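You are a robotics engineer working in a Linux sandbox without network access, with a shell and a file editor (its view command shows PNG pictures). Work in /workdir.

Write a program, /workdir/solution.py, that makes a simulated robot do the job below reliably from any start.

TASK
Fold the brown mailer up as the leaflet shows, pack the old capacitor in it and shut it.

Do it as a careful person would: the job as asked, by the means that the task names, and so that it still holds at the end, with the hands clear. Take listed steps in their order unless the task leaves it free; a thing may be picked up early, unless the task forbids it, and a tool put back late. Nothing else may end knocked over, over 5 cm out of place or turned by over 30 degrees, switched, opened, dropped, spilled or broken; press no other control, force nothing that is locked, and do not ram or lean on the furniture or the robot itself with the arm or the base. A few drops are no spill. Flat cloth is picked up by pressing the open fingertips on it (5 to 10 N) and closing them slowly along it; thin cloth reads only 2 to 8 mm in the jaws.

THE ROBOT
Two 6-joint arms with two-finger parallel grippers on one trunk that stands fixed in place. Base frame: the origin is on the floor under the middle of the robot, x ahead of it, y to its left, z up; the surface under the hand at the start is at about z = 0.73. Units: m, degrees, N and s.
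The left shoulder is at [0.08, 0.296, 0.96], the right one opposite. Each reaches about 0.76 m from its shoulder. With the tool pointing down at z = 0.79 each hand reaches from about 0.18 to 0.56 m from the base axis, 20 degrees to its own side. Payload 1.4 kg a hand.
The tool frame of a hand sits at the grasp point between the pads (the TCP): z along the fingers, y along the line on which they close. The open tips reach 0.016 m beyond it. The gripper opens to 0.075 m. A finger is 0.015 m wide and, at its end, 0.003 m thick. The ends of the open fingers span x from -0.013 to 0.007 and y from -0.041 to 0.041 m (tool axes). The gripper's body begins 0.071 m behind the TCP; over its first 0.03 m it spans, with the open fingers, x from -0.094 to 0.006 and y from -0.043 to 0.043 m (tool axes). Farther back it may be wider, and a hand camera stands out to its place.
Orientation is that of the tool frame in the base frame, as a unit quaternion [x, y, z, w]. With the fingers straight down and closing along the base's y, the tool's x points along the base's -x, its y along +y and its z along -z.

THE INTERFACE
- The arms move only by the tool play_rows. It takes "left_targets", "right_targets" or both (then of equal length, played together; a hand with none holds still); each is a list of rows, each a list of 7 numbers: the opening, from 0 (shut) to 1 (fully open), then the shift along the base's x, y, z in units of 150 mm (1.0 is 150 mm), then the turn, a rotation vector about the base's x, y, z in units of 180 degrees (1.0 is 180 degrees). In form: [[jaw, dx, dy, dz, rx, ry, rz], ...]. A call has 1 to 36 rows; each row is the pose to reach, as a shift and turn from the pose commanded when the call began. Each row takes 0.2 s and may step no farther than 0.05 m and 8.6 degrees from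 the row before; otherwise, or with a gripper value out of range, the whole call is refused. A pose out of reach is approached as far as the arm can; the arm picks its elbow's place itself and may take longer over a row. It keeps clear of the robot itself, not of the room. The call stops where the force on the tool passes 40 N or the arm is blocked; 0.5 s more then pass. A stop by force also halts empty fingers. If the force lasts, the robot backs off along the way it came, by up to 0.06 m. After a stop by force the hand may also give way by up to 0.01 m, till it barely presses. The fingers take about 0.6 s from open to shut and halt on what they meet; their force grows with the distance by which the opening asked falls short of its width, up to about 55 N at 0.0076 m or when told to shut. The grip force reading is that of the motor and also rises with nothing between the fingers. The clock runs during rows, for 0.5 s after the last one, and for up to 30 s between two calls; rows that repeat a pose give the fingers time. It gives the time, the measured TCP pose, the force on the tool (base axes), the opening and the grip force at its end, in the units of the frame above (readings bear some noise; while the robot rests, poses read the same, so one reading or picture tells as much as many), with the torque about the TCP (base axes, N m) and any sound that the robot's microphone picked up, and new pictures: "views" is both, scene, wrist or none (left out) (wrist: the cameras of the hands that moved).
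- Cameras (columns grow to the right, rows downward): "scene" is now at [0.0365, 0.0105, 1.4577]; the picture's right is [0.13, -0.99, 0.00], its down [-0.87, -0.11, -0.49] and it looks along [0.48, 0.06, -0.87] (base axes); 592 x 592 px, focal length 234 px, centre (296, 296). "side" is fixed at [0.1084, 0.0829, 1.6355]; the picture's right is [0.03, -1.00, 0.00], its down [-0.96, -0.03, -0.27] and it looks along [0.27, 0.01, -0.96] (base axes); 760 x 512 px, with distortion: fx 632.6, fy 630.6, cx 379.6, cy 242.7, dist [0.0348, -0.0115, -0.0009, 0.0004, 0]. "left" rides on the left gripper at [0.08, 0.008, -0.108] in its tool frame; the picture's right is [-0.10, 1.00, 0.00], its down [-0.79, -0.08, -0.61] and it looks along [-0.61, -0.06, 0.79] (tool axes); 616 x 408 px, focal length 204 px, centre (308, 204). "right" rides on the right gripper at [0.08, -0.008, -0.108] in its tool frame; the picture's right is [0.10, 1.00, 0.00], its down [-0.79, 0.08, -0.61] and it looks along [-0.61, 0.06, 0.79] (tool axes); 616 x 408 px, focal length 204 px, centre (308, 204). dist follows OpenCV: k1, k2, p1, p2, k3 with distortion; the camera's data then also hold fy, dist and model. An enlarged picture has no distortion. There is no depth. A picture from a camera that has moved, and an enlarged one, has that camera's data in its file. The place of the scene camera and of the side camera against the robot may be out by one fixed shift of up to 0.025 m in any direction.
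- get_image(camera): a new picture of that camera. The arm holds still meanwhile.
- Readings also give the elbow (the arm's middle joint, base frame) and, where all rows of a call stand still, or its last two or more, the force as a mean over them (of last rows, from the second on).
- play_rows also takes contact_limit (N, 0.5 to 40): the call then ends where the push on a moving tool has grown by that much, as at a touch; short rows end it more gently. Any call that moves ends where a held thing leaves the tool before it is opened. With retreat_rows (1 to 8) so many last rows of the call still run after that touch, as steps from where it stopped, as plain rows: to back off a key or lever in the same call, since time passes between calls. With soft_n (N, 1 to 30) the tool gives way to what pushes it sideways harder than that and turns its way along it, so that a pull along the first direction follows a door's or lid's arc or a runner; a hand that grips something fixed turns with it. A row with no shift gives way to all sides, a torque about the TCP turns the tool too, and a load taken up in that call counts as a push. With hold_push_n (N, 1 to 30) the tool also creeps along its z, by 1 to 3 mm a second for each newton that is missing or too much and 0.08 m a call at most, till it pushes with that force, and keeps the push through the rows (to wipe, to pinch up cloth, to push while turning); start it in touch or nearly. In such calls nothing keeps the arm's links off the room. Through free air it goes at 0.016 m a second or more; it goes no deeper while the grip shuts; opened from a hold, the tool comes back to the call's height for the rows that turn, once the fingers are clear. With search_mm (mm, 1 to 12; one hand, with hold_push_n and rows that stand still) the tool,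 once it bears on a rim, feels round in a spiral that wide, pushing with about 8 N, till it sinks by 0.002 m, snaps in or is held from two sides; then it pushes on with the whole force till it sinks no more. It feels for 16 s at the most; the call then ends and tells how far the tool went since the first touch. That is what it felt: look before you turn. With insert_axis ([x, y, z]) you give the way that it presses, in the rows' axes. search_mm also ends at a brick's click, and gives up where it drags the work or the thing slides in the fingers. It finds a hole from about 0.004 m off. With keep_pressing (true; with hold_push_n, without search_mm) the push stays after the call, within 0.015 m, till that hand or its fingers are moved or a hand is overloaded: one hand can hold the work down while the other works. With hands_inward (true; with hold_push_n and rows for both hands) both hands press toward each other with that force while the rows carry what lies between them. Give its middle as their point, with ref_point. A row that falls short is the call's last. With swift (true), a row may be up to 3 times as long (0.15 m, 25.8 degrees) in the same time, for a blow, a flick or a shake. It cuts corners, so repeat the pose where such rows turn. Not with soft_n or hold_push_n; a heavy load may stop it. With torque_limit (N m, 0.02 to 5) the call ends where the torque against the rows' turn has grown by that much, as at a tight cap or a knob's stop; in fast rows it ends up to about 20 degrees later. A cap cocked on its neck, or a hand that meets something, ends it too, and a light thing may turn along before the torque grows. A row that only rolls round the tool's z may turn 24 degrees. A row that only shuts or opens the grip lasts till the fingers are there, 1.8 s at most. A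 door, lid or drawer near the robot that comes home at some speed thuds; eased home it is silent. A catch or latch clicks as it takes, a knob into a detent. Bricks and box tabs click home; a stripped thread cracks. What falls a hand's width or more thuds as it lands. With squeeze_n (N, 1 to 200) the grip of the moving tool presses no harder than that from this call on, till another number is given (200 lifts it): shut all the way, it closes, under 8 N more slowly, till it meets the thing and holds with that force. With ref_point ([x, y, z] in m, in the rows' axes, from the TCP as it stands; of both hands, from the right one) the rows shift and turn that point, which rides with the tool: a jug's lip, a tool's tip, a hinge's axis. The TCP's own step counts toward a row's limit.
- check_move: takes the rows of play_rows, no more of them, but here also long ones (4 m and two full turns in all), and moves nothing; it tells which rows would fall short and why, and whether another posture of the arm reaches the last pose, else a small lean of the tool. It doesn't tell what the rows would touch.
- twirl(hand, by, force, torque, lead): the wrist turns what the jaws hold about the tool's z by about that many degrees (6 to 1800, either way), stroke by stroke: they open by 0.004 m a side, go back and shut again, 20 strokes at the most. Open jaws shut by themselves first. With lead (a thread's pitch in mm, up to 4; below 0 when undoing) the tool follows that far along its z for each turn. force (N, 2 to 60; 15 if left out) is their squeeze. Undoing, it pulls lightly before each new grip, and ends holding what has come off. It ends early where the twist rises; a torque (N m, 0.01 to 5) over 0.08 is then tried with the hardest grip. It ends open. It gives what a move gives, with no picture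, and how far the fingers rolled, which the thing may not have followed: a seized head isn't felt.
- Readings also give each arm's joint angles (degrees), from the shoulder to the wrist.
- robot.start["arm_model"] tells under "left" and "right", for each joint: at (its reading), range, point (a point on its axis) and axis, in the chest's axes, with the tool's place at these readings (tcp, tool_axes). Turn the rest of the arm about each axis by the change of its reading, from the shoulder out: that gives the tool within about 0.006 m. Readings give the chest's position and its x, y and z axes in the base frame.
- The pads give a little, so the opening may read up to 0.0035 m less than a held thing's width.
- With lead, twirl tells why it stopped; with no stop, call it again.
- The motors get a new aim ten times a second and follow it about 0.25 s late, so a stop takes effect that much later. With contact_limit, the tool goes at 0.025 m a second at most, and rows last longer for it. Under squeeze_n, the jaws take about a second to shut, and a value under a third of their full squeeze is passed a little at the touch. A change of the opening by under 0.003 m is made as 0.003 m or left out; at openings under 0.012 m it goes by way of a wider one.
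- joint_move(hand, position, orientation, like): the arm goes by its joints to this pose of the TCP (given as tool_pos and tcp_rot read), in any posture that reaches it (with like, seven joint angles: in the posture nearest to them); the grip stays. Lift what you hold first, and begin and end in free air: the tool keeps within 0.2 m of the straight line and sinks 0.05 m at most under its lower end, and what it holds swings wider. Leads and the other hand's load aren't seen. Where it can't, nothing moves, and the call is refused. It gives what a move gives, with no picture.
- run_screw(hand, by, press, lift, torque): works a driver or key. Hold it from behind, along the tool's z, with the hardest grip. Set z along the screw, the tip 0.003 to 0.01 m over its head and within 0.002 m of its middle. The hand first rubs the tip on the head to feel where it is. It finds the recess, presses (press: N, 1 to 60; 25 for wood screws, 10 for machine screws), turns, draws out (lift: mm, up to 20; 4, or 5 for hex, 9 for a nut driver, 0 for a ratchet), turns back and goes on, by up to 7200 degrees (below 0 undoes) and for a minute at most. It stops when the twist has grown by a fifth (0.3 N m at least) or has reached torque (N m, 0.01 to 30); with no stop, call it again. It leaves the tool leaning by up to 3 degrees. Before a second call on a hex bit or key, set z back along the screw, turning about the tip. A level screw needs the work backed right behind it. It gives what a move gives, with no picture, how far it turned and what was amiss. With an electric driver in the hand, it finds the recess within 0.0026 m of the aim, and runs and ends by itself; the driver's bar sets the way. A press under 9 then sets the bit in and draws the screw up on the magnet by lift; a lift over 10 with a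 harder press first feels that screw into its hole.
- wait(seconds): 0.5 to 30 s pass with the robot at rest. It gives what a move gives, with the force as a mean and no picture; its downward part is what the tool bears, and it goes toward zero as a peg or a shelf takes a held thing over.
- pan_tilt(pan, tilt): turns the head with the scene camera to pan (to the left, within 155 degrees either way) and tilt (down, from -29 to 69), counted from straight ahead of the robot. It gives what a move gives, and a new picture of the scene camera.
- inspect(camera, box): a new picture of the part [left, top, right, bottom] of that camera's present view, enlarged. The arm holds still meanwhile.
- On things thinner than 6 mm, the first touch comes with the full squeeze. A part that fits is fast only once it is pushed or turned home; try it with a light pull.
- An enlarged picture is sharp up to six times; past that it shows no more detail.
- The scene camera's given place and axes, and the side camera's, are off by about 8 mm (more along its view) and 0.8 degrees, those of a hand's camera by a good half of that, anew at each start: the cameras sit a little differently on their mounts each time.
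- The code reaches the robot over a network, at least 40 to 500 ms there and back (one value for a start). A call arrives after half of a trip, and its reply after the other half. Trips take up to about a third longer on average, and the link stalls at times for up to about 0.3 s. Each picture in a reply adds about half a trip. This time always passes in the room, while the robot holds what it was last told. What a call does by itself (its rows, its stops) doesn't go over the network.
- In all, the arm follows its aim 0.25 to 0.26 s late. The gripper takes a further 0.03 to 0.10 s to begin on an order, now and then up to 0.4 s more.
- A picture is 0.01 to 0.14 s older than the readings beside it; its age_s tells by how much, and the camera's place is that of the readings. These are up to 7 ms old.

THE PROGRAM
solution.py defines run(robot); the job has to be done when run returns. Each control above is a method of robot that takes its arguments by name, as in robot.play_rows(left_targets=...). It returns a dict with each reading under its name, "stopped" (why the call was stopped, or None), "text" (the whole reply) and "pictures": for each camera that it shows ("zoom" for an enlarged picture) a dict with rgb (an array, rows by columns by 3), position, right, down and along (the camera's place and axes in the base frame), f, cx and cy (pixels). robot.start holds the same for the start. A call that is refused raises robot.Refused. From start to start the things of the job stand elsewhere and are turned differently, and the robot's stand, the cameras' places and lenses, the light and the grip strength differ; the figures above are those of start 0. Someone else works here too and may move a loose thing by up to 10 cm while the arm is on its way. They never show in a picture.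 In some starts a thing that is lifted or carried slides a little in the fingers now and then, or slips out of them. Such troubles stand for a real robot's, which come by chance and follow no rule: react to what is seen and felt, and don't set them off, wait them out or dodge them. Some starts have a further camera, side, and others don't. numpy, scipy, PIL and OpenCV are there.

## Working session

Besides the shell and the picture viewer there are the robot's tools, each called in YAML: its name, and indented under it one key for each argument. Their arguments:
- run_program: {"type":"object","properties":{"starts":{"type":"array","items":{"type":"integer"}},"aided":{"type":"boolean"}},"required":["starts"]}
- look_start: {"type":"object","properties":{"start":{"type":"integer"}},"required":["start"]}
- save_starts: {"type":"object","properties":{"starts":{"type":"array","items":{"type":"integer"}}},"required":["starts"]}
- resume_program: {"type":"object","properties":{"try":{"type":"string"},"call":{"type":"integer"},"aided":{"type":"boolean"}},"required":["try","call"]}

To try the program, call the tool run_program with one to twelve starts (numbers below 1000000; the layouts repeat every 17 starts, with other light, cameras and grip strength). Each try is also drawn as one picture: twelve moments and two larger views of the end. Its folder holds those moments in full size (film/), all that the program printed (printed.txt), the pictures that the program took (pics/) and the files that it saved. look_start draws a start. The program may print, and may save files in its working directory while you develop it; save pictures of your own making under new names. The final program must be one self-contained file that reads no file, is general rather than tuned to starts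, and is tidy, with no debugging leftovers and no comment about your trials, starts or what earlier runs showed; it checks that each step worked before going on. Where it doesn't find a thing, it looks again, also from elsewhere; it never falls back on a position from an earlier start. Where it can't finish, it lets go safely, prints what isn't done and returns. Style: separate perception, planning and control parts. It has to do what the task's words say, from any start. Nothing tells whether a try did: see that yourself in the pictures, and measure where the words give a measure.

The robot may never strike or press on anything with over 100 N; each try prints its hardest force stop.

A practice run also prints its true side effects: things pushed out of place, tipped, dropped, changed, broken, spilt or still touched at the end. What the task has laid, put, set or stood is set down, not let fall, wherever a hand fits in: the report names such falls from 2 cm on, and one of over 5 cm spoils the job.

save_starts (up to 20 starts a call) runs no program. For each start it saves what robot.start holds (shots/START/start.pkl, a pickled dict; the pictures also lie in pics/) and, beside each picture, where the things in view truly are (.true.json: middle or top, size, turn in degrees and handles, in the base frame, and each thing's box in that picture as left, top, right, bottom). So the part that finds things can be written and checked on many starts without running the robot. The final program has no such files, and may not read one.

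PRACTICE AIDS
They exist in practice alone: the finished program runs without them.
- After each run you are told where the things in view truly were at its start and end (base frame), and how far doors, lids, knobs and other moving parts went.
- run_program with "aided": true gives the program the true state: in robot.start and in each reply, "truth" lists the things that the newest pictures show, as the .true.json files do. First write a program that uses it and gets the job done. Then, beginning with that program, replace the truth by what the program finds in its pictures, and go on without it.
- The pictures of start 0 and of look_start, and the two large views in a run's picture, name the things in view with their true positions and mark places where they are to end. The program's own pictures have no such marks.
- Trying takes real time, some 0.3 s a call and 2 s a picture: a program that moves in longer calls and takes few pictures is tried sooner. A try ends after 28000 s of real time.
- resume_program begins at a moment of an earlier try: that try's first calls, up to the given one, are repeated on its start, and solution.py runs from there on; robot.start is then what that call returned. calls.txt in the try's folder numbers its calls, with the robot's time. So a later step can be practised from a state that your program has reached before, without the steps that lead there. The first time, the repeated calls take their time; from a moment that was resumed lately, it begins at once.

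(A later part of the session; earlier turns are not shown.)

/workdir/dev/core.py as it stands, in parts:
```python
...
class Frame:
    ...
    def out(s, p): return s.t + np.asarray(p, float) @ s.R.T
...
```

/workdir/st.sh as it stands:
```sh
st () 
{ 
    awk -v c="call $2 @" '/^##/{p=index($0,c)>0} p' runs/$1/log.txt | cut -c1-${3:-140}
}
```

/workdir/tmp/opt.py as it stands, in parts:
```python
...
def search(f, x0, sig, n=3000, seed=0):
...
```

```bash
cd /workdir && . st.sh; st 078_start44 384 170; st 078_start44 422 170; st 078_start44 476 170; st 078_start44 560 170; st 078_start44 601 170
```

```text
## raising the sides call 384 @833
   confirm 0.98 0.82 4 0
   hold p -28,-7,10 e 2,2,3 F -1,-1,-13 |  @844
   in p 176,-10,26 e 0,-2,-2 F 0,0,1 w 75 |  @851
   pinch p 167,-10,20 e 2,-2,-2 F -2,1,-3 w 30 | row=2 rwt=3 riw=31 @855
   push p 90,-13,79 e 4,-5,-5 F -3,-1,1 w 2 | bw=85 rbe=89 row=89 rwt=-1 riw=14 rlw=-1 @860
   out p 144,-38,117 e 0,-1,1 F 0,0,0 w 30 | row=48 riw=25 @866
   = 414,-10 yaw -91.0 can 454,-314 1 fw=93 bw=85 tf=52 rfe=88 rbe=87 row=47 riw=28 lfe=87 lbe=84 lwt=-7 liw=54 call 405 #20 ag 0.97
## rolling the sides call 422 @916
  tight {'press': '2,91,130,27,45'}
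   confirm 0.99 0.79 4 0
   hold p -29,-7,10 e 1,2,3 F 0,0,-15 |  @927
   in p 148,-6,72 e 0,0,2 F -1,0,-1 w 50 |  @934
   push p 132,-3,65 e 61,3,-16 F -18,8,-20 w 49 | row=54 rwt=5 riw=36 box -3,0,1 y-0 t0 @939
   roll p 65,-14,54 e 3,-8,-6 F -1,2,-7 w 50 | bw=83 l=-1 row=71 rwt=14 riw=105 box -10,1,1 y1 t0 @944
   wipe p 54,-20,50 e -20,-9,17 F 4,7,-16 w 51 | bw=85 rbe=102 row=79 rwt=12 riw=107 box -10,1,1 y1 t0 @945
   squeeze p 73,-19,45 e -8,-8,12 F 1,5,-11 w 11 | bw=92 rbe=90 row=91 rwt=3 riw=145 rlw=-0 box -10,1,1 y1 t0 @947
   reseat p 71,-14,51 e -14,-3,24 F 6,9,-21 w 23 | row=87 rwt=6 riw=131 rlw=2 box -10,1,1 y1 t0 @949
   grip p 76,-16,49 e -7,-5,21 F -2,7,-14 w 8 | row=91 rwt=4 riw=144 box -10,1,1 y1 t0 @951
   reseat p 152,-46,7 e 67,-35,-20 F 0,0,-4 w 22 | bw=88 rbe=87 row=40 rwt=2 riw=85 box -10,1,1 y1 t0 @953
   grip p 106,-19,24 e 23,-8,-4 F -2,0,1 | rbe=89 row=84 riw=80 box -10,1,1 y1 t0 @955
   hold p -117,-8,9 e -1,4,2 F 0,-1,-15 |  box -15,2,1 y-0 t0 @964
   grip p 100,-16,24 e 17,-5,-5 F -1,-1,4 |  box -15,2,3 y-0 t1 @965
   open p 147,-33,15 e 58,-22,-9 F 0,-1,1 w 50 | rbe=87 row=50 box -15,2,1 y-0 t0 @967
   turn p 154,-10,40 e 65,1,16 F -2,-2,-2 w 70 | row=52 rwt=4 riw=112 box -15,2,1 y-0 t0 @971
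FAILED the finger slipped off the side wall
   = 416,5 yaw -91.7 can 454,-314 1 fw=91 bw=83 tf=51 rfe=89 rbe=87 row=51 riw=82 lfe=87 lbe=84 lwt=-7 liw=54 call 457 #22 ag 0.94
## rolling the sides call 476 @1027
  tight {'press': '2,91,130,28,45'}
   confirm 0.99 0.99 0 0
   hold p -31,-6,9 e -1,3,3 F 0,0,-16 |  @1038
   in p 117,-7,74 e 1,-1,1 F -3,2,-4 w 50 |  @1045
   push p 68,-5,51 e 6,1,-1 F -2,2,-6 w 50 | rfe=93 rbe=89 row=74 rwt=5 riw=116 @1050
   roll p 64,-3,50 e 0,3,2 F -1,2,-10 w 50 |  @1053
   wipe p 59,8,51 e -15,19,18 F 5,3,-13 w 50 | l=4 rfe=90 box -6,8,2 y6 t0 @1055
   squeeze p 75,5,45 e -6,16,12 F 1,-2,-2 w 13 | l=-11 row=90 rwt=-2 riw=146 rlw=13 box -6,8,1 y6 t0 @1057
   reseat p 150,-24,12 e 65,-13,-15 F 0,-1,-3 w 22 | l=1 rfe=88 rbe=85 row=5 rwt=3 riw=112 box -6,7,1 y5 t0 @1059
   grip p 151,-34,19 e 68,-23,-9 F -7,2,-3 | row=30 riw=92 box -6,7,1 y5 t0 @1061
   reseat p 149,-22,28 e 64,-11,1 F -2,1,1 w 22 | riw=90 rlw=2 box -6,8,1 y5 t0 @1063
   grip p 148,-20,27 e 65,-9,-1 F -7,1,-6 | riw=88 box -6,8,1 y6 t0 @1065
   hold p -109,-15,8 e 7,-3,1 F -2,-1,-11 | fw=57 bw=87 tf=43 row=25 rwt=1 riw=83 lfe=50 low=2 box -42,20,8 y-7 t7 @1074
   grip p 104,-15,25 e 21,-4,-4 F -1,-1,3 | fw=55 row=28 box -42,20,6 y-7 t5 @1075
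   open p 149,-29,18 e 60,-18,-7 F 0,0,0 w 50 | fw=52 row=31 lfe=48 box -42,21,3 y-7 t1 @1077
   turn p 149,-25,26 e 60,-14,1 F 0,0,-1 w 70 | fw=56 bw=85 row=21 riw=98 rlw=4 lfe=44 box -43,23,5 y-5 t4 @1081
FAILED the finger slipped off the side wall
   = 439,46 yaw -98.1 can 454,-314 1 fw=74 bw=85 tf=44 rfe=89 rbe=84 row=20 riw=85 rlw=4 lfe=75 lbe=84 lwt=-7 liw=55 call 511 #24 ag 0.96
bring [420.   0.] -90 8
## rolling the sides call 560 @1226
  tight {'press': '1,91,133,28,45'}
   confirm 0.97 0.97 0 0
   hold p -29,-7,10 e 1,2,3 F -1,-1,-14 |  @1237
   in p 136,-7,10 e 2,-1,-3 F 0,-1,1 w 62 | row=27 @1245
   push p 96,-5,44 e 2,1,1 F -11,3,-9 w 62 | rfe=109 rbe=98 row=91 @1249
   roll p 95,-6,44 e 1,0,1 F -6,-1,3 w 35 | rfe=111 rwt=4 riw=112 @1254
   wipe p 55,-14,42 e -20,-3,9 F 6,3,-8 w 51 | rfe=89 rbe=87 row=77 riw=116 @1256
   squeeze p 54,-15,37 e -27,-4,4 F 1,2,-5 w 45 | rbe=95 row=83 rwt=-4 riw=125 @1258
   hold p -115,-9,8 e 1,3,1 F 0,-1,-14 | rbe=88 riw=128 box 3,0,2 y-0 t0 @1273
   grip p 61,-15,34 e -22,-4,1 F 0,2,-4 w 44 |  box 3,0,1 y-0 t0 @1281
   open p 65,-12,41 e -16,-1,7 F 9,2,-2 w 51 | row=72 rwt=3 riw=117 box 4,0,1 y-0 t0 @1283
   turn p 127,-5,39 e 46,6,5 F 0,-4,2 w 61 | fw=91 rfe=107 rbe=83 row=43 rwt=1 riw=84 box 5,7,3 y4 t1 @1287
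FAILED the finger slipped off the side wall
   = 428,5 yaw -85.8 can 454,-314 1 fw=88 bw=85 tf=44 rfe=89 rbe=83 row=43 riw=70 rlw=5 lfe=91 lbe=84 lwt=-7 liw=55 call 601 #28 ag 0.98
## rolling the sides call 601 @1303
  tight {'press': '-3,91,137,27,45'}
   confirm 0.96 0.96 0 0
   hold p -27,-8,10 e 3,1,3 F -1,-1,-14 | fw=88 rfe=89 riw=71 @1315
   in p 131,-9,70 e 0,-3,-2 F -1,1,-2 w 50 |  @1322
   push p 70,-10,51 e 8,-4,-7 F -2,2,-6 w 50 | bw=88 rbe=106 row=81 rwt=4 riw=115 @1326
   roll p 65,-8,52 e 3,-2,-2 F -1,2,-9 w 50 | rbe=88 row=70 @1330
   wipe p 60,-13,50 e -14,-2,17 F 3,6,-15 w 51 | rfe=98 rbe=96 @1332
   squeeze p 71,-12,47 e -10,-1,14 F 0,4,-11 w 26 | fw=92 rfe=115 rbe=89 row=85 rwt=-2 riw=122 @1333
   reseat p 91,-8,57 e 6,3,30 F 4,9,-22 w 22 | rfe=89 row=75 rwt=5 riw=117 @1341
   grip p 131,-10,43 e 48,1,15 F -6,5,-13 | rbe=83 row=39 riw=119 @1343
   reseat p 155,-24,12 e 70,-13,-15 F -1,-2,-3 w 22 | row=13 riw=112 @1345
   grip p 148,-31,24 e 65,-20,-4 F -8,3,-4 | row=40 rwt=2 riw=95 @1347
FAILED stopped in row 6 (left hand): the force on the tool passed its limit at 50 N (the readings are from after the stop); the commanded pose is now the measured one
   = 433,49 yaw -86.4 can 454,-314 1 fw=92 bw=87 tf=44 rfe=87 rbe=83 row=33 riw=84 rlw=4 lfe=91 lbe=84 lwt=-7 liw=55 call 638 #29 ag 0.97
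bring [420.   0.] -90 6
```

```bash
cd /workdir && . st.sh; st 078_start49 460 170; st 078_start49 551 170; st 078_start56 441 170; st 078_start56 531 170;  st 078_start56 594 170
```

```text
## rolling the sides call 460 @838
  tight {'press': '0,91,125,28,45'}
   confirm 0.98 0.75 4 0
   hold p -27,-9,9 e 3,0,3 F -1,-1,-13 |  @846
   in p 139,-6,74 e -1,0,1 F -2,2,-3 w 50 |  @852
   push p 70,-8,66 e 5,-2,-5 F -3,1,-5 w 50 | rbe=89 row=84 rwt=7 riw=82 @854
   roll p 70,-8,54 e 7,-2,-8 F -1,0,-5 w 50 | rwt=10 riw=105 @857
   wipe p 66,-14,46 e -9,-3,13 F 3,5,-13 w 50 | row=80 riw=117 @859
   squeeze p 81,-14,40 e 0,-3,7 F 0,3,-7 w 10 | rfe=90 row=91 rwt=24 riw=136 @860
   reseat p 77,-11,37 e -8,0,10 F 7,3,-11 w 23 |  @862
   grip p 84,-14,34 e 1,-3,6 F -1,2,-5 w 10 | rwt=37 riw=131 @864
   hold p -115,-12,8 e 1,0,1 F -1,-1,-14 | rwt=52 riw=125 @872
   grip p 86,-14,34 e 3,-3,1 F -1,2,-4 w 8 |  @873
   open p 82,-13,33 e -4,-2,-1 F 8,0,1 w 51 | rwt=46 @875
   turn p 85,-11,32 e -1,0,-2 F 7,0,0 w 60 | rwt=51 box 5,-1,2 y1 t0 @879
   press p 92,41,63 e -1,0,4 F 6,0,-2 w 60 |  box 5,-1,1 y1 t0 @879
   press p 92,41,61 e -1,1,4 F 4,0,-10 w 61 | rwt=59 riw=120 box 5,-1,1 y1 t0 @881
   press p 95,42,62 e 2,1,7 F 2,1,-21 w 62 | rwt=70 riw=109 box 5,-1,1 y1 t0 @882
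   press p 96,41,59 e 4,0,5 F 2,1,-24 w 62 |  box 5,-1,1 y1 t0 @883
   press p 96,41,60 e 3,0,6 F 1,1,-28 w 62 |  box 5,-1,1 y1 t0 @884
   press p 96,42,61 e 4,1,7 F 2,1,-29 w 62 | rwt=72 riw=107 box 5,-1,1 y1 t0 @885
   press p 97,42,61 e 4,1,7 F 1,1,-29 w 62 |  box 5,-1,1 y1 t0 @885
   press p 96,42,61 e 3,1,7 F 3,1,-28 w 62 |  box 5,-1,1 y1 t0 @886
   press p 96,41,61 e 3,0,7 F 0,1,-30 w 62 |  box 5,-1,1 y1 t0 @887
   press p 97,42,61 e 4,1,7 F 2,1,-29 w 62 |  box 5,-1,1 y1 t0 @888
   press p 96,41,61 e 4,0,7 F 0,1,-30 w 62 |  box 5,-1,1 y1 t0 @889
   back p 91,-14,28 e 6,-3,-5 F 6,0,0 w 30 | rwt=66 riw=114 box 8,-2,3 y-0 t1 @895
   grip p 94,-17,29 e 11,-6,-4 F -1,1,-1 w 8 | bw=87 rwt=64 riw=116 box 9,-3,4 y-0 t1 @896
   open p 93,-16,26 e 4,-5,-3 F 7,1,0 w 51 | rwt=60 riw=120 box 9,-3,2 y-0 t0 @898
   turn p 92,-13,25 e 3,-2,-4 F 6,0,0 w 70 |  box 10,-3,3 y-0 t1 @902
   press p 100,47,59 e 5,-2,0 F 6,0,-1 w 70 | rwt=62 box 10,-3,1 y-0 t0 @902
   press p 100,48,60 e 4,-1,3 F 4,0,-10 w 70 | rwt=68 riw=112 box 10,-3,1 y-0 t0 @904
   press p 104,48,60 e 9,-1,5 F 2,0,-21 w 71 | rwt=70 box 10,-3,1 y-0 t0 @905
   press p 104,47,60 e 9,-2,6 F 1,1,-24 w 71 | riw=110 box 10,-3,1 y-0 t0 @906
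   press p 103,48,61 e 8,-1,7 F 1,1,-27 w 71 |  box 10,-3,1 y-0 t0 @906
   press p 104,49,61 e 9,0,7 F 2,0,-27 w 71 |  box 10,-3,1 y-0 t0 @907
   press p 104,48,61 e 9,-1,7 F 0,1,-29 w 71 |  box 10,-3,1 y-0 t0 @908
   press p 104,49,61 e 9,0,7 F 2,0,-27 w 71 |  box 10,-3,1 y-0 t0 @909
   press p 105,48,61 e 10,-1,7 F 0,1,-29 w 71 |  box 10,-3,1 y-0 t0 @910
   press p 105,49,61 e 10,0,7 F 1,0,-28 w 71 |  box 10,-3,1 y-0 t0 @911
   press p 106,48,61 e 10,-1,7 F -1,1,-29 w 71 |  box 10,-3,1 y-0 t0 @912
   back p 97,-14,24 e 12,-3,-5 F 5,0,1 w 30 | bw=84 rwt=67 riw=113 box 14,-3,3 y-0 t1 @918
   grip p 99,-17,26 e 16,-6,-3 F -2,1,-1 w 8 | rwt=63 riw=117 low=2 box 14,-3,4 y-0 t2 @919
   open p 98,-16,23 e 9,-5,-3 F 6,0,2 w 50 | rwt=60 riw=120 low=0 box 14,-4,2 y-0 t0 @921
   turn p 97,-13,24 e 8,-2,-2 F 6,0,0 w 71 |  box 15,-3,2 y1 t0 @924
   press p 105,48,59 e 9,-1,0 F 5,-1,-1 w 71 |  box 15,-3,1 y1 t0 @925
   press p 105,49,61 e 10,0,4 F 3,-1,-10 w 71 | rwt=68 riw=112 box 15,-3,1 y1 t0 @926
   press p 109,48,59 e 14,-1,4 F 1,0,-20 w 71 | rwt=70 riw=110 box 15,-3,1 y1 t0 @928
   press p 112,49,60 e 16,0,6 F 1,0,-23 w 71 |  box 15,-3,1 y1 t0 @929
   press p 109,48,61 e 13,-1,7 F 1,0,-27 w 71 |  box 15,-3,1 y1 t0 @930
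   press p 111,50,61 e 15,1,7 F 1,0,-27 w 71 |  box 15,-3,1 y1 t0 @930
   press p 111,50,61 e 15,1,7 F 0,0,-28 w 71 |  box 15,-3,1 y1 t0 @931
   press p 110,50,61 e 14,1,7 F 2,-1,-26 w 71 |  box 15,-3,1 y1 t0 @932
   press p 111,49,61 e 15,0,7 F -1,0,-28 w 71 |  box 15,-3,1 y1 t0 @933
   press p 112,50,61 e 16,1,7 F 1,-1,-27 w 71 |  box 15,-3,1 y1 t0 @934
   press p 111,49,61 e 15,0,7 F -1,0,-28 w 71 |  box 15,-3,1 y1 t0 @934
   back p 98,-14,22 e 13,-3,-4 F 5,1,-2 w 31 | rwt=67 riw=113 box 15,-3,2 y1 t0 @940
FAILED the tabs did not click
   = 406,-2 yaw -88.2 can 388,-344 -2 fw=91 bw=83 tf=47 rfe=91 rbe=83 row=74 rwt=-4 riw=97 lfe=82 lbe=84 lwt=-7 liw=27 call 534 #24 ag 0.85 TRUE row=52 rwt=40 riw=76
## rolling the sides call 551 @990
  tight {'press': '0,91,124,28,45'}
   confirm 0.96 0.96 0 0
   hold p -28,-7,10 e 2,2,3 F -1,-1,-14 |  @998
   in p 120,-6,33 e 1,0,-2 F 1,-1,2 w 62 |  @1004
   push p 96,-6,45 e 2,0,2 F -11,4,-10 w 63 | rfe=91 rbe=91 row=90 @1007
   roll p 91,-7,44 e -3,-1,1 F -6,-1,2 w 36 | l=-1 box -6,-1,1 y0 t0 @1010
   wipe p 54,-16,44 e -20,-5,11 F 6,4,-11 w 51 | fw=91 rfe=89 rbe=88 row=78 rwt=27 riw=99 box -6,-1,1 y0 t0 @1012
   squeeze p 80,-16,34 e -1,-5,1 F 1,1,-4 w 8 | rbe=90 row=91 rwt=55 riw=123 box -5,-1,1 y0 t0 @1014
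   hold p -113,-11,8 e 3,1,2 F -1,-1,-13 |  box -4,-1,2 y0 t0 @1021
   grip p 82,-16,33 e -1,-5,0 F 0,2,-3 w 8 |  box -4,-1,2 y0 t0 @1022
   open p 80,-14,30 e -2,-3,-2 F 8,0,2 w 51 | rwt=58 riw=121 box -4,-1,2 y0 t0 @1024
   turn p 80,-12,30 e -2,-1,-3 F 7,0,0 w 63 |  box -3,0,1 y1 t0 @1028
   press p 86,42,62 e -2,0,3 F 7,-1,-1 w 62 | rwt=60 riw=119 box -3,0,1 y1 t0 @1029
   press p 86,43,59 e -3,0,2 F 5,0,-10 w 63 | rwt=79 riw=101 box -3,0,1 y1 t0 @1030
   press p 89,42,58 e 0,0,3 F 3,1,-21 w 64 | rwt=88 riw=93 box -3,0,1 y1 t0 @1031
   out p 81,6,124 e 0,-1,-1 F 0,-2,2 w 63 |  box -3,0,1 y1 t0 @1035
   = 408,0 yaw -87.3 can 388,-344 -2 fw=91 bw=89 tf=46 rfe=90 rbe=90 row=90 rwt=90 riw=90 lfe=82 lbe=84 lwt=-6 liw=28 call 581 #26 ag 0.93
## rolling the sides call 441 @945
  tight {'press': '2,91,130,28,45'}
   confirm 0.99 0.99 0 0
   hold p -25,-8,10 e 5,1,3 F -1,-1,-13 |  @956
   in p 140,-7,74 e 0,-1,0 F -2,2,-3 w 50 |  @961
   push p 69,-5,68 e 4,1,-4 F -4,1,-6 w 50 | bw=91 row=89 rwt=9 riw=74 @965
   roll p 69,-5,54 e 7,1,-5 F -2,1,-7 w 50 | rwt=13 riw=104 @968
   wipe p 74,-12,35 e -1,-1,3 F 4,2,-7 w 51 | rfe=90 rbe=90 row=91 riw=139 @970
   squeeze p 83,-12,34 e 2,-1,1 F 1,0,-3 w 12 | rwt=33 riw=133 @972
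   hold p -113,-11,9 e 3,1,2 F -1,-1,-14 | rwt=53 riw=125 @980
   grip p 86,-13,33 e 3,-2,0 F 0,1,-3 w 8 |  @982
   open p 82,-13,32 e -4,-2,-1 F 8,0,2 w 50 | rwt=47 @983
   turn p 86,-12,30 e 0,-1,-3 F 7,0,0 w 62 | l=-1 rwt=53 box 5,-2,2 y1 t0 @987
   press p 92,42,63 e 0,0,4 F 6,0,-2 w 62 | riw=123 box 5,-2,1 y1 t0 @988
   press p 91,41,60 e -1,0,3 F 5,0,-10 w 63 | rwt=57 riw=120 box 5,-2,1 y1 t0 @990
   press p 92,41,60 e 0,0,5 F 3,1,-21 w 61 | rwt=70 riw=108 box 5,-2,1 y1 t0 @991
   press p 93,41,57 e 1,0,3 F 2,1,-24 w 61 |  box 5,-2,1 y1 t0 @992
   press p 93,42,58 e 1,0,4 F 2,0,-27 w 61 |  box 5,-2,1 y1 t0 @994
   press p 93,42,58 e 0,1,4 F 3,0,-30 w 61 |  box 5,-2,1 y1 t0 @994
   press p 92,42,58 e 0,0,4 F 1,1,-31 w 61 |  box 5,-2,1 y1 t0 @996
   press p 93,42,58 e 1,1,4 F 3,0,-29 w 61 |  box 5,-2,1 y1 t0 @997
   press p 92,41,58 e 0,0,4 F 1,1,-31 w 61 |  box 5,-2,1 y1 t0 @998
   press p 93,42,58 e 1,1,4 F 2,0,-30 w 61 |  box 5,-2,1 y1 t0 @999
   press p 93,42,58 e 1,1,4 F 0,0,-31 w 61 |  box 5,-2,1 y1 t0 @1000
   back p 91,-14,29 e 6,-3,-4 F 6,0,0 w 31 | rwt=65 riw=115 box 8,-3,3 y0 t1 @1006
   grip p 95,-14,30 e 12,-3,-3 F -1,0,0 w 8 | bw=86 rwt=62 riw=118 box 9,-4,3 y0 t1 @1008
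   open p 93,-15,28 e 4,-4,-3 F 7,0,2 w 51 | rwt=59 riw=120 box 9,-4,2 y0 t0 @1009
   turn p 91,-15,26 e 2,-4,-4 F 7,1,0 w 67 |  box 9,-4,2 y0 t0 @1013
   press p 98,43,58 e 2,-4,-1 F 6,0,-1 w 67 |  box 9,-4,1 y0 t0 @1014
   press p 97,44,59 e 1,-3,2 F 4,0,-10 w 67 | rwt=68 riw=112 box 9,-4,1 y0 t0 @1016
   press p 98,44,61 e 3,-2,6 F 2,1,-21 w 68 | rwt=70 riw=110 box 9,-4,1 y0 t0 @1017
   press p 99,43,57 e 4,-3,3 F 2,1,-24 w 68 |  box 9,-4,1 y0 t0 @1018
   press p 99,44,57 e 4,-3,3 F 2,1,-27 w 68 |  box 9,-4,1 y0 t0 @1020
   press p 99,45,58 e 4,-2,4 F 2,1,-29 w 68 |  box 9,-4,1 y0 t0 @1021
   press p 99,45,58 e 4,-2,4 F 1,1,-30 w 68 |  box 9,-4,1 y0 t0 @1022
   press p 99,45,58 e 4,-2,4 F 3,0,-28 w 68 | rwt=71 riw=109 box 9,-4,1 y0 t0 @1023
   press p 99,45,58 e 4,-2,4 F 0,1,-30 w 68 |  box 9,-4,1 y0 t0 @1024
   press p 99,45,58 e 3,-2,4 F 2,1,-29 w 68 |  box 9,-4,1 y0 t0 @1025
   press p 100,45,58 e 5,-2,4 F 0,1,-30 w 68 |  box 9,-4,1 y0 t0 @1026
   back p 96,-15,25 e 11,-4,-5 F 6,0,1 w 30 | bw=84 rwt=67 riw=113 box 12,-5,3 y0 t1 @1032
   grip p 98,-15,28 e 15,-4,-2 F -2,1,-2 w 8 | rwt=61 riw=119 box 12,-5,4 y0 t1 @1034
   open p 96,-16,25 e 7,-5,-4 F 7,0,2 w 51 |  box 12,-5,2 y0 t0 @1035
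   turn p 95,-12,26 e 6,-1,-2 F 6,-1,1 w 70 |  box 13,-3,4 y1 t1 @1040
   press p 103,48,58 e 8,-1,-1 F 5,-2,-1 w 70 |  box 13,-3,1 y1 t0 @1040
   press p 102,49,59 e 7,0,2 F 4,-1,-9 w 70 | rwt=68 riw=112 box 13,-3,1 y1 t0 @1042
   press p 103,49,61 e 8,0,6 F 2,0,-20 w 71 | rwt=70 riw=110 box 13,-3,1 y1 t0 @1043
   press p 104,49,57 e 9,0,3 F 1,0,-23 w 71 |  box 13,-3,1 y1 t0 @1044
   press p 106,50,58 e 11,1,4 F 1,0,-26 w 71 |  box 13,-3,1 y1 t0 @1046
   press p 104,50,58 e 9,1,4 F 2,-1,-28 w 71 |  box 13,-3,1 y1 t0 @1046
   press p 105,50,58 e 10,1,4 F 0,0,-29 w 71 |  box 13,-3,1 y1 t0 @1048
   press p 104,50,58 e 8,1,4 F 2,-1,-27 w 71 | rwt=71 riw=109 box 13,-3,1 y1 t0 @1048
   press p 105,50,58 e 10,1,4 F 0,0,-29 w 71 |  box 13,-3,1 y1 t0 @1050
   press p 105,50,59 e 9,1,5 F 2,-1,-28 w 71 |  box 13,-3,1 y1 t0 @1051
   press p 105,50,58 e 9,1,4 F -1,0,-29 w 71 |  box 13,-3,1 y1 t0 @1052
   back p 99,-14,23 e 14,-3,-5 F 5,0,1 w 31 | rwt=67 riw=113 box 15,-5,3 y0 t1 @1058
FAILED the tabs did not click
   = 406,-5 yaw -91.7 can 454,-237 1 fw=69 bw=83 tf=49 rfe=44 rbe=79 row=75 riw=75 rlw=4 lfe=97 lbe=85 liw=30 call 514 #23 ag 0.76 TRUE rfe=88 row=40 rwt=33 lfe=87
## rolling the sides call 531 @1109
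  tight {'press': '3,91,122,28,45'}
   confirm 0.79 0.79 0 0
   hold p -29,-7,10 e 1,2,3 F 0,0,-16 |  @1120
   in p 90,-7,75 e 1,-1,0 F -3,2,-5 w 50 |  @1125
   push p 100,-6,30 e 37,0,-22 F -6,1,-6 w 50 | row=2 rwt=56 riw=82 @1129
   roll p 81,-13,35 e 17,-7,-13 F -1,1,-6 w 50 | fw=87 rbe=88 rwt=51 riw=111 @1133
   wipe p 111,-24,17 e 36,-13,-15 F 2,0,-3 w 50 | fw=85 rfe=38 row=8 rwt=41 riw=75 @1134
   squeeze p 147,-30,20 e 66,-19,-13 F -7,-1,-2 w 2 | fw=81 rfe=55 row=10 rwt=43 riw=49 @1136
   reseat p 137,-19,24 e 52,-8,-3 F 0,-1,3 w 22 | row=16 rwt=37 riw=60 @1138
   grip p 146,-20,23 e 63,-9,-5 F -8,0,-3 w 2 | row=11 rwt=42 riw=49 @1140
FAILED stopped in row 7 (left hand): the force on the tool passed its limit at 49 N (the readings are from after the stop); the commanded pose is now the measured one
   = 407,37 yaw -92.7 can 454,-237 1 fw=87 bw=83 tf=49 rfe=55 rbe=87 row=13 rwt=4 riw=89 lfe=88 lbe=87 liw=31 call 562 #25 ag 0.92 TRUE rwt=36 riw=59
bring [420.   0.] -90 5
## rolling the sides call 594 @1256
  tight {'press': '1,91,131,28,45'}
   confirm 0.95 0.95 0 0
   hold p -27,-7,10 e 3,2,4 F -1,-1,-13 |  @1266
   in p 138,-9,6 e 4,-3,-4 F 0,0,1 w 62 | rfe=102 row=17 @1272
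   push p 95,-5,47 e 1,1,4 F -11,4,-10 w 62 | fw=83 rfe=119 rbe=113 row=93 rwt=34 @1277
   roll p 93,-5,48 e -2,1,5 F -7,0,0 w 35 | bw=82 rfe=132 rbe=125 rwt=38 riw=70 @1282
   wipe p 54,-16,42 e -21,-5,10 F 6,3,-8 w 51 | rfe=89 rbe=87 row=80 rwt=24 riw=101 @1284
   squeeze p 85,-14,31 e 4,-3,-2 F 0,0,-3 w 8 | bw=84 rbe=90 row=91 rwt=56 riw=123 @1286
   hold p -113,-11,9 e 3,1,2 F -1,-1,-13 | low=-0 @1294
   grip p 85,-15,31 e 2,-4,0 F -1,2,-5 w 8 |  @1295
   open p 83,-14,28 e -2,-3,-3 F 8,0,1 w 51 | rwt=60 riw=120 @1297
   turn p 82,-15,27 e -3,-4,-5 F 7,1,-1 w 66 |  @1301
   press p 89,42,60 e -3,-3,1 F 7,1,-2 w 66 |  @1302
   press p 87,43,58 e -5,-2,1 F 5,1,-10 w 66 | rwt=80 riw=100 @1304
   out p 84,9,125 e 0,0,0 F 0,-2,2 w 66 |  @1307
   = 415,14 yaw -88.9 can 454,-237 1 fw=87 bw=88 tf=46 rfe=90 rbe=90 row=90 rwt=90 riw=90 lfe=87 lbe=86 liw=30 call 625 #28 ag 0.95 TRUE rwt=79 riw=100
```

```bash
cd /workdir && cat > tmp/rolls.py <<'E'
import sys,re,glob
for f in sorted(sum([glob.glob(f'/workdir/runs/{r}_start*/log.txt') for r in sys.argv[1:]],[])):
    T={};blk=None;out=[]
    for l in open(f):
        if l.startswith('##'):
            blk=[] if 'rolling' in l else None
            if blk is not None: out.append((dict(T),blk))
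        if '|' in l:
            for k,v in re.findall(r'(\w+)=(-?\d+)',l.split('|')[1]): T[k]=int(v)
        if blk is not None: blk.append((l,dict(T)))
    for T0,b in out:
        s=None;o=''
        for l,T in b:
            w=l.split()
            if len(w)>3 and w[1]=='p':
                p=[int(x) for x in w[2].split(',')]
                if w[0]=='in': s='r' if p[0]>0 else 'l'; sg=1 if s=='r' else -1;o+=f"{s} w{T.get('fw')}/{T.get('bw')} e{T.get(s+'fe')}/{T.get(s+'be')} {T.get(s+'ow')},{T.get(s+'wt',0)},{T.get(s+'iw')}"
                m=re.search(r'box (-?\d+),',l);bx=int(m[1]) if m else 0
                if s: x=sg*(p[0]-bx)
                if w[0] in('roll','wipe','squeeze'): o+=f" {w[0][0].upper()}{T.get(s+'ow')},{T.get(s+'wt',0)},{T.get(s+'iw')}"+(f"z{p[2]}" if w[0]=='squeeze' else '')
                if w[0]=='reseat': o+=' rs'
                if w[0]=='turn': o+=f" T{T.get(s+'wt')}@{x},{p[2]} b{sg*bx} w{T.get('fw')}/{T.get('bw')}";n=0
                if w[0]=='press':
                    n+=1
                    if n in(2,3,7): o+=f" {T.get(s+'wt')}"+(f"@{x},{p[1]}" if n==3 else '')
                if w[0]=='out': o+=' OK'
            if w[0]=='FAILED': o+=' FAIL'
        print(f.split('/')[-2][1:3]+f.split('/')[-2][9:],o[:210])
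E
python3 tmp/rolls.py 077 078
```

```text
7720 r w89/77 e90/83 48,-1,21 R90,13,98 W90,15,129 S90,28,129z31 T59@82,25 b0 w89/81 59 67@87,46 OK
7720 l w89/88 e90/84 48,-1,20 R88,13,104 W91,13,140 S91,35,132z28 T37@79,39 b4 w89/88 44 76@83,30 76 T63@81,33 b6 w89/88 81 OK
7721 r w92/74 e88/83 47,-1,20 R88,13,100 W90,13,124 S90,22,124z34 T58@84,28 b0 w92/80 60 66@91,44 70 T62@83,23 b8 w92/82 68 70@91,47 70 T61@84,24 b11 w92/82 70 78@90,51 OK
7721 l w89/88 e86/84 47,-1,21 R88,13,100 W90,13,140 S90,36,132z28 T23@121,52 b3 w89/88 23 23@148,14 23 T21@146,40 b3 w89/88 21 21@152,22 21 FAIL
7722 r w83/76 e87/83 48,0,41 R86,10,111 W90,16,129 S90,40,126z32 T59@83,26 b0 w83/80 59 66@90,44 OK
7722 l w88/88 e85/84 47,-1,22 R90,14,102 W90,14,140 S90,43,129z29 T56@82,29 b6 w88/88 69 90@88,42 OK
7723 r w90/80 e89/84 48,-1,21 R89,13,103 W90,16,131 S90,42,127z30 T59@84,24 b0 w90/80 61 68@91,48 OK
7723 l w89/88 e90/84 48,3,35 R90,14,106 W90,14,139 S90,34,132z29 T40@78,36 b2 w89/88 51 72@82,33 72 T60@81,32 b4 w89/88 78 90@86,35 OK
7724 r w82/74 e86/80 48,0,14 R86,15,95 W86,10,110 S90,25,126z30 T59@82,25 b0 w82/80 59 65@87,46 78 OK
7724 l w88/88 e86/84 47,3,39 R88,13,106 W90,13,139 S90,32,133z30 T59@82,27 b2 w88/88 64 82@91,49 OK
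7725 r w80/88 e87/85 48,-1,22 R90,14,99 W90,17,134 S90,38,129z30 T59@82,24 b2 w82/88 65 79@88,48 OK
7725 l w88/88 e87/85 48,3,37 R90,14,104 W90,14,139 S90,29,134z31 T58@83,27 b0 w88/88 66 89@88,47 OK
7726 r w79/74 e88/83 48,-1,19 R91,14,95 W91,16,127 S91,26,127z31 T59@82,24 b2 w81/81 59 63@85,45 76 OK
7726 l w88/88 e86/84 48,6,33 R90,17,111 W90,19,137 S90,38,131z26 T44@79,37 b4 w88/88 48 72@85,34 72 T61@81,32 b6 w88/88 81 OK
7727 r w82/77 e87/83 48,0,42 R85,10,111 W90,16,128 S90,40,126z32 T59@83,26 b0 w82/80 59 66@91,45 82 OK
7727 l w88/88 e86/84 48,-1,23 R88,13,104 W91,13,140 S91,46,128z29 T52@81,32 b3 w88/88 75 90@89,38 OK
7728 r w87/75 e86/84 48,0,43 R85,10,112 W90,15,128 S90,28,128z30 T59@83,24 b0 w87/80 59 66@88,48 OK
7728 l w87/88 e87/84 48,-1,20 R90,14,99 W90,14,139 S90,36,132z28 T28@81,46 b3 w88/88 33 33@82,20 33 T22@148,46 b3 w88/88 27 27@159,23 32 T22@147,48 b3 w88/88 29 29@161,27 29 FAIL
7728 l w90/90 e86/86 51,19,76 R90,23,95 W78,18,107 S91,38,131z27 T26@81,49 b3 w90/90 32 32@81,20 32 T21@149,47 b3 w88/90 27 27@161,22 27 T20@148,48 b3 w90/90 28 28@162,15 32 FAIL
7728 l w90/90 e86/86 51,18,84 R90,21,94 W77,18,106 S91,36,132z29 T32@79,43 b3 w90/90 36 36@81,23 36 T53@66,92 b-7 w87/90 56 55@99,46 55 T30@97,52 b59 w91/90 34 34@96,16 34 FAIL
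7728 l w89/90 e87/85 46,30,76 R90,32,83 W79,20,107 S91,44,128z28 T54@81,31 b3 w89/90 59 89@88,40 OK
7730 r w80/76 e88/84 48,0,18 R91,15,90 W91,15,127 S91,26,127z31 T59@81,26 b2 w81/81 59 64@85,43 80 OK
7730 l w88/88 e87/84 48,-2,23 R88,13,100 W90,13,140 S90,26,135z33 T57@82,29 b2 w88/88 68 88@91,42 OK
7732 r w81/88 e87/85 48,2,42 R87,12,111 W90,17,134 S90,41,129z35 T58@82,31 b2 w81/88 70 89@91,41 OK
7732 l w87/88 e87/-32 46,1,24 R83,12,107 W81,10,117 S91,18,139z43 T26@80,46 b0 w89/88 29 29@78,17 29 T16@150,48 b0 w87/88 22 22@165,15 23 FAIL
7732 l w88/88 e87/-44 51,15,78 R91,17,96 W81,17,112 S91,38,132z34 T57@83,29 b0 w88/88 60 88@89,41 OK
7734 r w87/90 e87/85 48,-1,21 R90,13,98 W90,13,139 S90,41,130z32 T57@82,27 b3 w87/88 63 88@87,45 OK
7734 l w87/88 e88/85 48,1,40 R85,11,111 W88,11,131 S91,44,129z28 T53@80,31 b5 w88/88 61 89@87,39 OK
7835 r w92/90 e89/86 48,3,37 R90,12,92 W90,15,139 S90,28,135z30 T58@83,24 b2 w92/89 58 82@86,48 OK
7835 l w87/89 e87/85 48,0,25 R90,15,96 W90,15,139 S90,32,133z28 T58@82,25 b0 w87/89 65 86@89,48 OK
7836 r w90/88 e87/85 47,-1,20 R90,14,92 W90,14,139 S90,35,132z27 T59@82,23 b3 w90/88 61 82@87,51 OK
7836 l w88/88 e86/84 47,-1,20 R90,14,88 W90,14,139 S90,38,131z28 T59@80,24 b3 w88/88 67 80@88,50 OK
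7841 r w90/87 e89/86 37,0,16 R90,30,73 W90,29,133 S90,34,133z28 T59@82,23 b4 w90/87 64 82@88,52 OK
7841 l w90/87 e89/86 48,0,42 R86,9,99 W81,9,118 S91,27,135z33 T58@82,28 b2 w90/87 69 90@91,45 OK
7844 r w92/92 e89/87 48,-1,25 R71,14,105 W79,12,107 S91,3,145z45 rs rs T4@169,40 b-15 w92/88 FAIL
7844 r w92/91 e89/87 52,2,80 R74,5,116 W74,5,116 S90,-2,146z45 rs rs T1@192,26 b-43 w56/85 FAIL
7844 r w92/85 e88/85 27,1,98 R91,4,112 W77,4,116 S83,-4,125z37 T1@122,39 b5 w91/85 FAIL
7844 r w88/85 e89/83 43,1,71 R70,4,115 W70,4,115 S85,-2,122z47 rs rs FAIL
7844 r w92/88 e89/83 38,2,95 R91,4,112 W72,4,115 S79,-2,120z36 T2@136,39 b-1 w75/87 FAIL
7844 r w75/84 e71/88 32,0,74 R76,4,116 W76,4,116 S91,18,139z42 rs rs rs T59@66,84 b-7 w88/88 59 59@104,98 FAIL
7849 r w92/90 e88/86 47,1,44 R84,10,105 W80,10,117 S91,24,136z40 rs T51@80,32 b5 w92/90 59 70@90,42 72 T60@82,25 b10 w92/87 68 70@94,48 70 T60@82,24 b15 w92/84 68 70@94,48 70 FAIL
7849 r w92/90 e88/88 52,40,76 R90,40,76 W78,27,99 S91,55,123z34 T58@83,30 b-3 w91/90 79 88@92,42 OK
7849 l w91/87 e87/85 46,0,20 R90,14,86 W83,10,120 S91,22,137z41 rs rs T58@81,30 b6 w91/89 58 86@89,51 OK
7850 r w92/89 e89/85 48,1,41 R90,10,98 W90,12,140 S90,33,133z27 T58@83,24 b3 w92/89 58 86@91,52 OK
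7850 l w87/89 e87/85 48,-1,22 R90,16,81 W90,16,139 S90,36,132z27 T59@82,24 b3 w87/89 69 81@92,51 OK
7851 r w88/89 e88/86 48,-1,23 R90,23,88 W90,21,136 S90,44,129z30 T59@81,27 b3 w88/89 69 86@88,50 OK
7851 l w88/89 e86/85 48,0,39 R88,9,96 W82,9,120 S91,33,133z36 T51@80,31 b3 w88/89 56 70@88,39 70 T60@82,27 b6 w88/89 80 89@89,45 OK
7854 r w90/89 e88/86 48,-1,22 R90,15,87 W90,15,139 S90,36,132z28 T58@84,22 b0 w90/89 64 82@90,50 OK
7854 l w88/89 e85/85 48,-1,22 R90,14,89 W90,14,140 S90,40,130z28 T59@81,25 b4 w88/89 59 79@92,53 OK
7856 r w92/92 e88/88 47,3,40 R89,13,104 W91,13,139 S91,33,133z34 T53@81,30 b5 w92/91 57 70@87,41 70 T59@82,26 b9 w92/86 68 70@89,44 70 T61@82,26 b13 w92/84 68 70@90,49 70 FAIL
7856 r w92/84 e88/77 40,33,75 R2,51,111 W8,41,75 S10,43,49z20 rs FAIL
7856 r w85/84 e102/88 17,32,64 R93,38,70 W80,24,101 S91,56,123z31 T60@82,27 b0 w83/84 80 OK
7856 l w88/88 e88/86 48,-1,24 R90,13,98 W90,13,140 S90,37,132z33 T57@82,27 b2 w88/88 69 89@89,44 OK
7863 r w91/89 e88/86 48,2,40 R88,11,101 W83,9,120 S91,33,133z34 T55@82,29 b4 w91/89 65 90@89,45 OK
7863 l w91/89 e87/86 48,-1,23 R90,18,90 W90,18,138 S90,42,130z31 T58@84,27 b0 w91/89 70 81@87,47 OK
```

```bash
cd /workdir && ls runs/078_start44 | head; sed -n 424,440p runs/078_start44/calls.txt | cut -c1-250; cat dev/shape.py | cut -c1-280
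```

```text
calls.txt
data.pkl
film
film.png
log.txt
pics
printed.txt
solution.py
states.pkl
424 927.1 s play_rows
425 931.8 s play_rows
426 934.0 s play_rows
427 935.2 s play_rows
428 936.4 s play_rows
429 939.0 s play_rows
430 940.5 s play_rows
431 941.7 s play_rows
432 943.5 s play_rows
433 945.1 s play_rows
434 946.9 s play_rows
435 949.0 s play_rows
436 951.0 s play_rows
437 953.4 s play_rows
438 955.2 s play_rows
439 956.3 s play_rows
440 958.8 s play_rows
def panel_rims(step=5):
    """samples of every panel's outline: panel, point, tangent, and whether the edge is a cut one and not a crease"""
    parts = [rim_samples(panel[3], step) for panel in PANELS.values()]; P, T = [np.vstack(v) for v in zip(*parts)]
    owner = np.repeat(np.arange(len(parts)), [len(p) for p, _ in parts]); beyond = panel_at(P + 2 * cross(T, UP)); names = list(PANELS)
    joined = [j >= 0 and (PANELS[names[i]][0] == names[j] or PANELS[names[j]][0] == names[i]) for i, j in zip(owner, beyond)]
    return owner, P, T, ~np.array(joined)
RIMS = panel_rims()
def lineage(name): return [name] + lineage(PANELS[name][0]) if name != 'floor' else []
CARRIES = np.array([[crease in lineage(name) for crease in CREASES] for name in PANELS])
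FACES = [(i, np.c_[panel[3], np.full(len(panel[3]), z)]) for i, panel in enumerate(PANELS.values()) for z in (-1.5, 1.5)]
CORNERS = np.vstack([P for _, P in FACES]), np.concatenate([[i] * len(P) for i, P in FACES]), np.cumsum([len(P) for _, P in FACES])[:-1]
SWING = {'front': (0, 130), 'back': (0, 130), 'lid': (-40, 95), 'tuck': (-10, 120), 'front ear': (-90, 125), 'back ear': (-90, 125), 'outer': (0, 95), 'top': (0, 95), 'inner': (0, 105), 'wing': (-20, 150)}
class Shape:
    """the mailer at a frame, with its creases at given angles"""
    def __init__(s, frame, angles):
        s.frame = frame; s.angles = angles; R, t = map(np.array, zip(*placements(angles).values())); s.R = frame.R @ R; s.t = frame.out(t)
        s.corners = s.place(*CORNERS[:2])
    def place(s, P, panel): return s.turn(P, panel) + s.t[panel]
    def turn(s, v, panel): return np.einsum('nij,nj->ni', s.R[panel], v)
    def shifted(s, x):
        return Shape(Frame(s.frame.t + (*x[:2], 0), s.frame.yaw + x[2]), {name: s.angles[name] + d for name, d in zip(CREASES, np.r_[x[3:], np.zeros(len(CREASES))])})
    def speeds(s, P, panel):
        """how points on panels move with the frame's x, y and yaw and with each crease (per mm or degree)"""
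        creases = [PANELS[name] for name in CREASES]; own = np.arange(1, len(PANELS))
        pivot = np.vstack([s.frame.t, s.place(np.array([(*c[1], 0) for c in creases]), own)]); axis = np.vstack([UP, s.turn(np.array([(c[2][1], -c[2][0], 0) for c in creases]), own)])
        turning = np.radians(cross(axis, P[:, None] - pivot)) * np.c_[np.ones(len(P)), CARRIES[panel]][..., None]
        return np.concatenate([np.broadcast_to([X, Y], (len(P), 2, 3)), turning], 1)
    def silhouette(s, view, scale):
        mask = np.zeros((np.array(view.card.shape) * scale).astype(int), 'u1'); uv = np.round(((view.project(s.corners) + .5) * scale - .5).clip(-4000, 4000) * 16).astype('i4')
        for face in np.split(uv, CORNERS[2]): cv2.fillPoly(mask, [face], 1, shift=4)
        return mask
    def hides(s, eye, P, panel):
        """whether other panels lie between the eye and points on panels"""
        e = np.einsum('ki,kij->kj', eye - s.t, s.R)[:, None]; d = (P - eye) @ s.R; u = -e[..., 2] / np.where(d[..., 2] == 0, 1e-9, d[..., 2]); index = np.arange(len(s.R))[:, None]
        return ((panel_at(e + u[..., None] * d) == index) & (u > 0) & (u < 1 - 2 / np.linalg.norm(P - eye, axis=1)) & (index != panel)).any(0)
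    def rims(s, view):
        """all outline samples with their panel's normal and outward direction"""
        panel, P, T, cut = RIMS; T = s.turn(T, panel); up = s.R[panel, :, 2]; return s.place(P, panel), T, cross(T, up), up
    def inner_edges(s, view):
        """the cut edges in sight: panel, point, image point and image normal"""
        panel, _, _, cut = RIMS; P, T, N, up = [v[cut] for v in s.rims(view)]; panel = panel[cut]; ray = view.pos - P
        P = P + 1.5 * up * (np.sign((ray * up).sum(1)) * ((ray * N).sum(1) < 0))[:, None]; seen = ~s.hides(view.pos, P, panel)
        return panel[seen], P[seen], *across_edge(view, P[seen], T[seen], N[seen])
    def outer_edges(s, view):
        """the edges that bound the silhouette, likewise"""
        P, T, N, up = s.rims(view); _, n = across_edge(view, P, T, N); P = P + 1.5 * up * np.sign((view.flow(P, n) * up).sum(1))[:, None]; uv = view.project(P)
        free = lookup(s.silhouette(view, 2).astype('f4'), (uv + 1.2 * n)[None] * 2 + .5)[0] < .3
        return RIMS[0][free], P[free], (uv - .6 * n * RIMS[3][:, None])[free], n[free]
    def overlap(s, views):
        """the card less the background that the silhouettes cover, in square mm"""
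        return sum(view.coarse[s.silhouette(view, .5) > 0].sum() * 4 / view.scale(s.frame.t) ** 2 for view in views)
    def edge_match(s, views):
        return sum(np.nansum(lookup(view.lines, s.inner_edges(view)[2][None])) for view in views)
    def worth(s, views): return s.overlap(views) + 40 * s.edge_match(views)
    def agreement(s, views):
        """the share of the silhouettes' edges in sight that have card within and none without"""
        sides = np.hstack([lookup(view.card, uv + vec(-2, 2.5)[:, None, None] * n, 0) for view in views for _, _, uv, n in [s.outer_edges(view)]])
        return ((sides[0] > 0) & (sides[1] < 0)).sum() / max(50, sides.all(0).sum())
class Sight(View):
    """a view prepared for fitting the mailer: `card` is 1 on card, -1 off it and 0 where the robot is in the way; `lines` marks edges within the card"""
    def prepare(s, blind, doubt):
        s.doubt = doubt; rgb = s.rgb + 4; s.card = np.clip((np.log(rgb[..., 0] / rgb[..., 2] / s.cast) - .33) / .12, -1, 1) * ~blind
        s.coarse = cv2.resize(s.card, None, fx=.5, fy=.5, interpolation=cv2.INTER_AREA); light = np.log(rgb[..., :2].mean(-1) + 6)
        busy = np.clip(np.hypot(cv2.Sobel(light, cv2.CV_32F, 1, 0), cv2.Sobel(light, cv2.CV_32F, 0, 1)) / 8 / .07 - .2, 0, 1)
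        within = cv2.erode(cv2.morphologyEx((s.card > 0).astype('u1'), cv2.MORPH_CLOSE, np.ones((7, 7), 'u1')), np.ones((7, 7), 'u1'))
        s.busy = cv2.GaussianBlur(busy, (0, 0), 1) * within; s.lines = (cv2.GaussianBlur(busy, (0, 0), 1.6) - .3) * within; return s
    def rays(s):
        v, u = np.indices(s.brown.shape, 'f4'); return np.stack([(u - s.centre[0]) / s.f, (v - s.centre[1]) / s.f, np.ones_like(u)], -1) @ s.axes.T.astype('f4')
def blind_spots(view, hand=None, balls=()):
    """the pixels in which the robot's platform, the camera's own hand (a key) or the arms' balls may hide the table"""
    rays = view.rays(); rays /= np.linalg.norm(rays, axis=-1, keepdims=True)
    blind = (rays[..., 2] < 0) & (view.pos[0] + rays[..., 0] * (895 - view.pos[2]) / np.minimum(rays[..., 2], -1e-3) < 158)
    if hand: eye = (view.pos - hand.p) @ hand.R; blind |= behind_hand(eye, eye + 400 * rays @ hand.R, hand.w)
    for C in balls:
        for centre, radius in zip(C - view.pos, RADII): blind |= rays @ centre > np.sqrt(max(0, centre @ centre - radius ** 2))
    return blind
def slide_onto(shape, views, sizes=(16, 8, 4, 2)):
    """shift and turn the shape till its silhouettes cover the card best"""
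    best = shape.overlap(views)
    for size in sizes:
        for _ in range(8):
            trials = [shape.shifted(size * d) for d in np.vstack([np.diag([1, 1, .45]), -np.diag([1, 1, .45])])]; scores = [trial.overlap(views) for trial in trials]
            if max(scores) <= best: break
            best = max(scores); shape = trials[np.argmax(scores)]
    return shape
def swing(shape, views, name, expected, toll):
    """the shape with one crease at the angle that matches best; leaving the expected angle costs a toll"""
    def worth(angle):
        trial = Shape(shape.frame, {**shape.angles, name: angle})
        if trial.corners[:, 2].min() < min(TABLE - 6, shape.corners[:, 2].min()): return -np.inf
        return trial.worth(views) - toll * min(1, abs(angle - expected) / 20)
    low, high = SWING[name if name in SWING else name[0]]; best = max([shape.angles[name], *np.arange(low, high + 1, 6.)], key=worth)
    return Shape(shape.frame, {**shape.angles, name: max((best, best - 2, best + 2), key=worth)})
def edge_pulls(shape, view, reach):
    """for each edge sample: how it moves in the picture with the shape, how far off the picture's edge lies, and how sure that is"""
    way = np.arange(-reach - 3, reach + 3.1, .5); out = []
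    for (panel, P, uv, n), image in ((shape.outer_edges(view), view.card), (shape.inner_edges(view), view.busy)):
        if not len(P): continue
        b = np.nan_to_num(lookup(image, uv[:, None] + way[:, None] * n[:, None]))
        strength = np.maximum(0, b[:, 3:-9] - b[:, 9:-3] - 1) if image is view.card else np.maximum(0, b[:, 6:-6] - .5 * (b[:, :-12] + b[:, 12:]) - .05)
        out.append((np.c_[np.einsum('nj,nkj->nk', view.flow(P, n), shape.speeds(P, panel)), n], strength))
    return [np.vstack(v) for v in zip(*out)] + [way[6:-6]]
def refine(shape, views, expected, spread, reaches=(8, 6, 4, 3, 3)):
    """fit the frame and all creases to the edges in the pictures; gives the shape and the doubt left in each of its numbers"""
    n = 3 + len(CREASES); shifts = np.zeros(2 * len(views)); weight = 1 / np.r_[spread, np.repeat([view.doubt for view in views], 2)] ** 2
    for reach in reaches:
        J = []; strength = []
        for i, view in enumerate(views):
            moves, s, way = edge_pulls(shape, view, reach); J.append(np.zeros((len(s), len(weight)))); J[-1][:, [*range(n), n + 2 * i, n + 2 * i + 1]] = moves; strength.append(s)
        J = np.vstack(J); strength = np.vstack(strength); aim = np.r_[0, 0, 0, [expected[name] - shape.angles[name] for name in CREASES], 0 * shifts]; x = np.r_[np.zeros(n), shifts]
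        for width in reach * vec(.7, .5, .35):
            pull = strength * np.exp(-((way - (J @ x)[:, None]) / width) ** 2 / 2); mass = pull.sum(1); off = pull @ way / (mass + 1e-9); w = mass / (mass + 1) / 4
            H = J.T * w @ J + np.diag(weight); x = np.linalg.solve(H, J.T * w @ off + weight * aim)
        shape = shape.shifted(x[:n]); shifts = x[n:]
    return shape, np.sqrt(np.diag(np.linalg.inv(H)))[:n]
def side_creases(s): return [(kind, s) for kind in ('front ear', 'back ear', 'outer', 'top', 'inner')]
def locked(A, s): return A['outer', s] > 80 and A['top', s] + A['inner', s] > 165
def fit_side(shape, views, s):
    """the shape with a side either locked or standing open, whichever matches better"""
    outer, top, inner = side_creases(s)[2:]; was = locked(shape.angles, s); shut = Shape(shape.frame, {**shape.angles, **dict.fromkeys(side_creases(s), 90.)})
    if was: shape = Shape(shape.frame, {**shape.angles, outer: 50., top: 25., inner: 75.})
    for name in (outer, inner) * 2: shape = swing(shape, views, name, shape.angles[name], 100)
    return shut if shut.worth(views) + (400 if was else -400) > shape.worth(views) else shape
def fit_mailer(views, frame, angles, loose):
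    """the shape that the views show, sought from the expected one; the loose creases may be anywhere"""
    shape = slide_onto(Shape(frame, angles), views)
    for name in CREASES:
        if name in loose and name[0] != 'top' and not (name[0] in ('outer', 'inner') and ('outer', name[1]) in loose): shape = swing(shape, views, name, angles[name], 100)
    for s in (1, -1):
        if ('outer', s) in loose: shape = fit_side(shape, views, s)
    shape = slide_onto(shape, views, (4, 2)); fixed = [name for s in (1, -1) if locked(shape.angles, s) for name in side_creases(s)]
    if shape.angles['lid'] > 75: fixed += ['tuck', ('wing', 1), ('wing', -1)]
    for name in CREASES:
        if name[0] != 'top' and name not in fixed: shape = swing(shape, views, name, angles[name], 100 if name in loose else 500)
    spread = [20, 20, 10] + [.3 if name in fixed else 3 if name[0] == 'top' else 8 for name in CREASES]
    return refine(shape, views, shape.angles, spread)[0]
```

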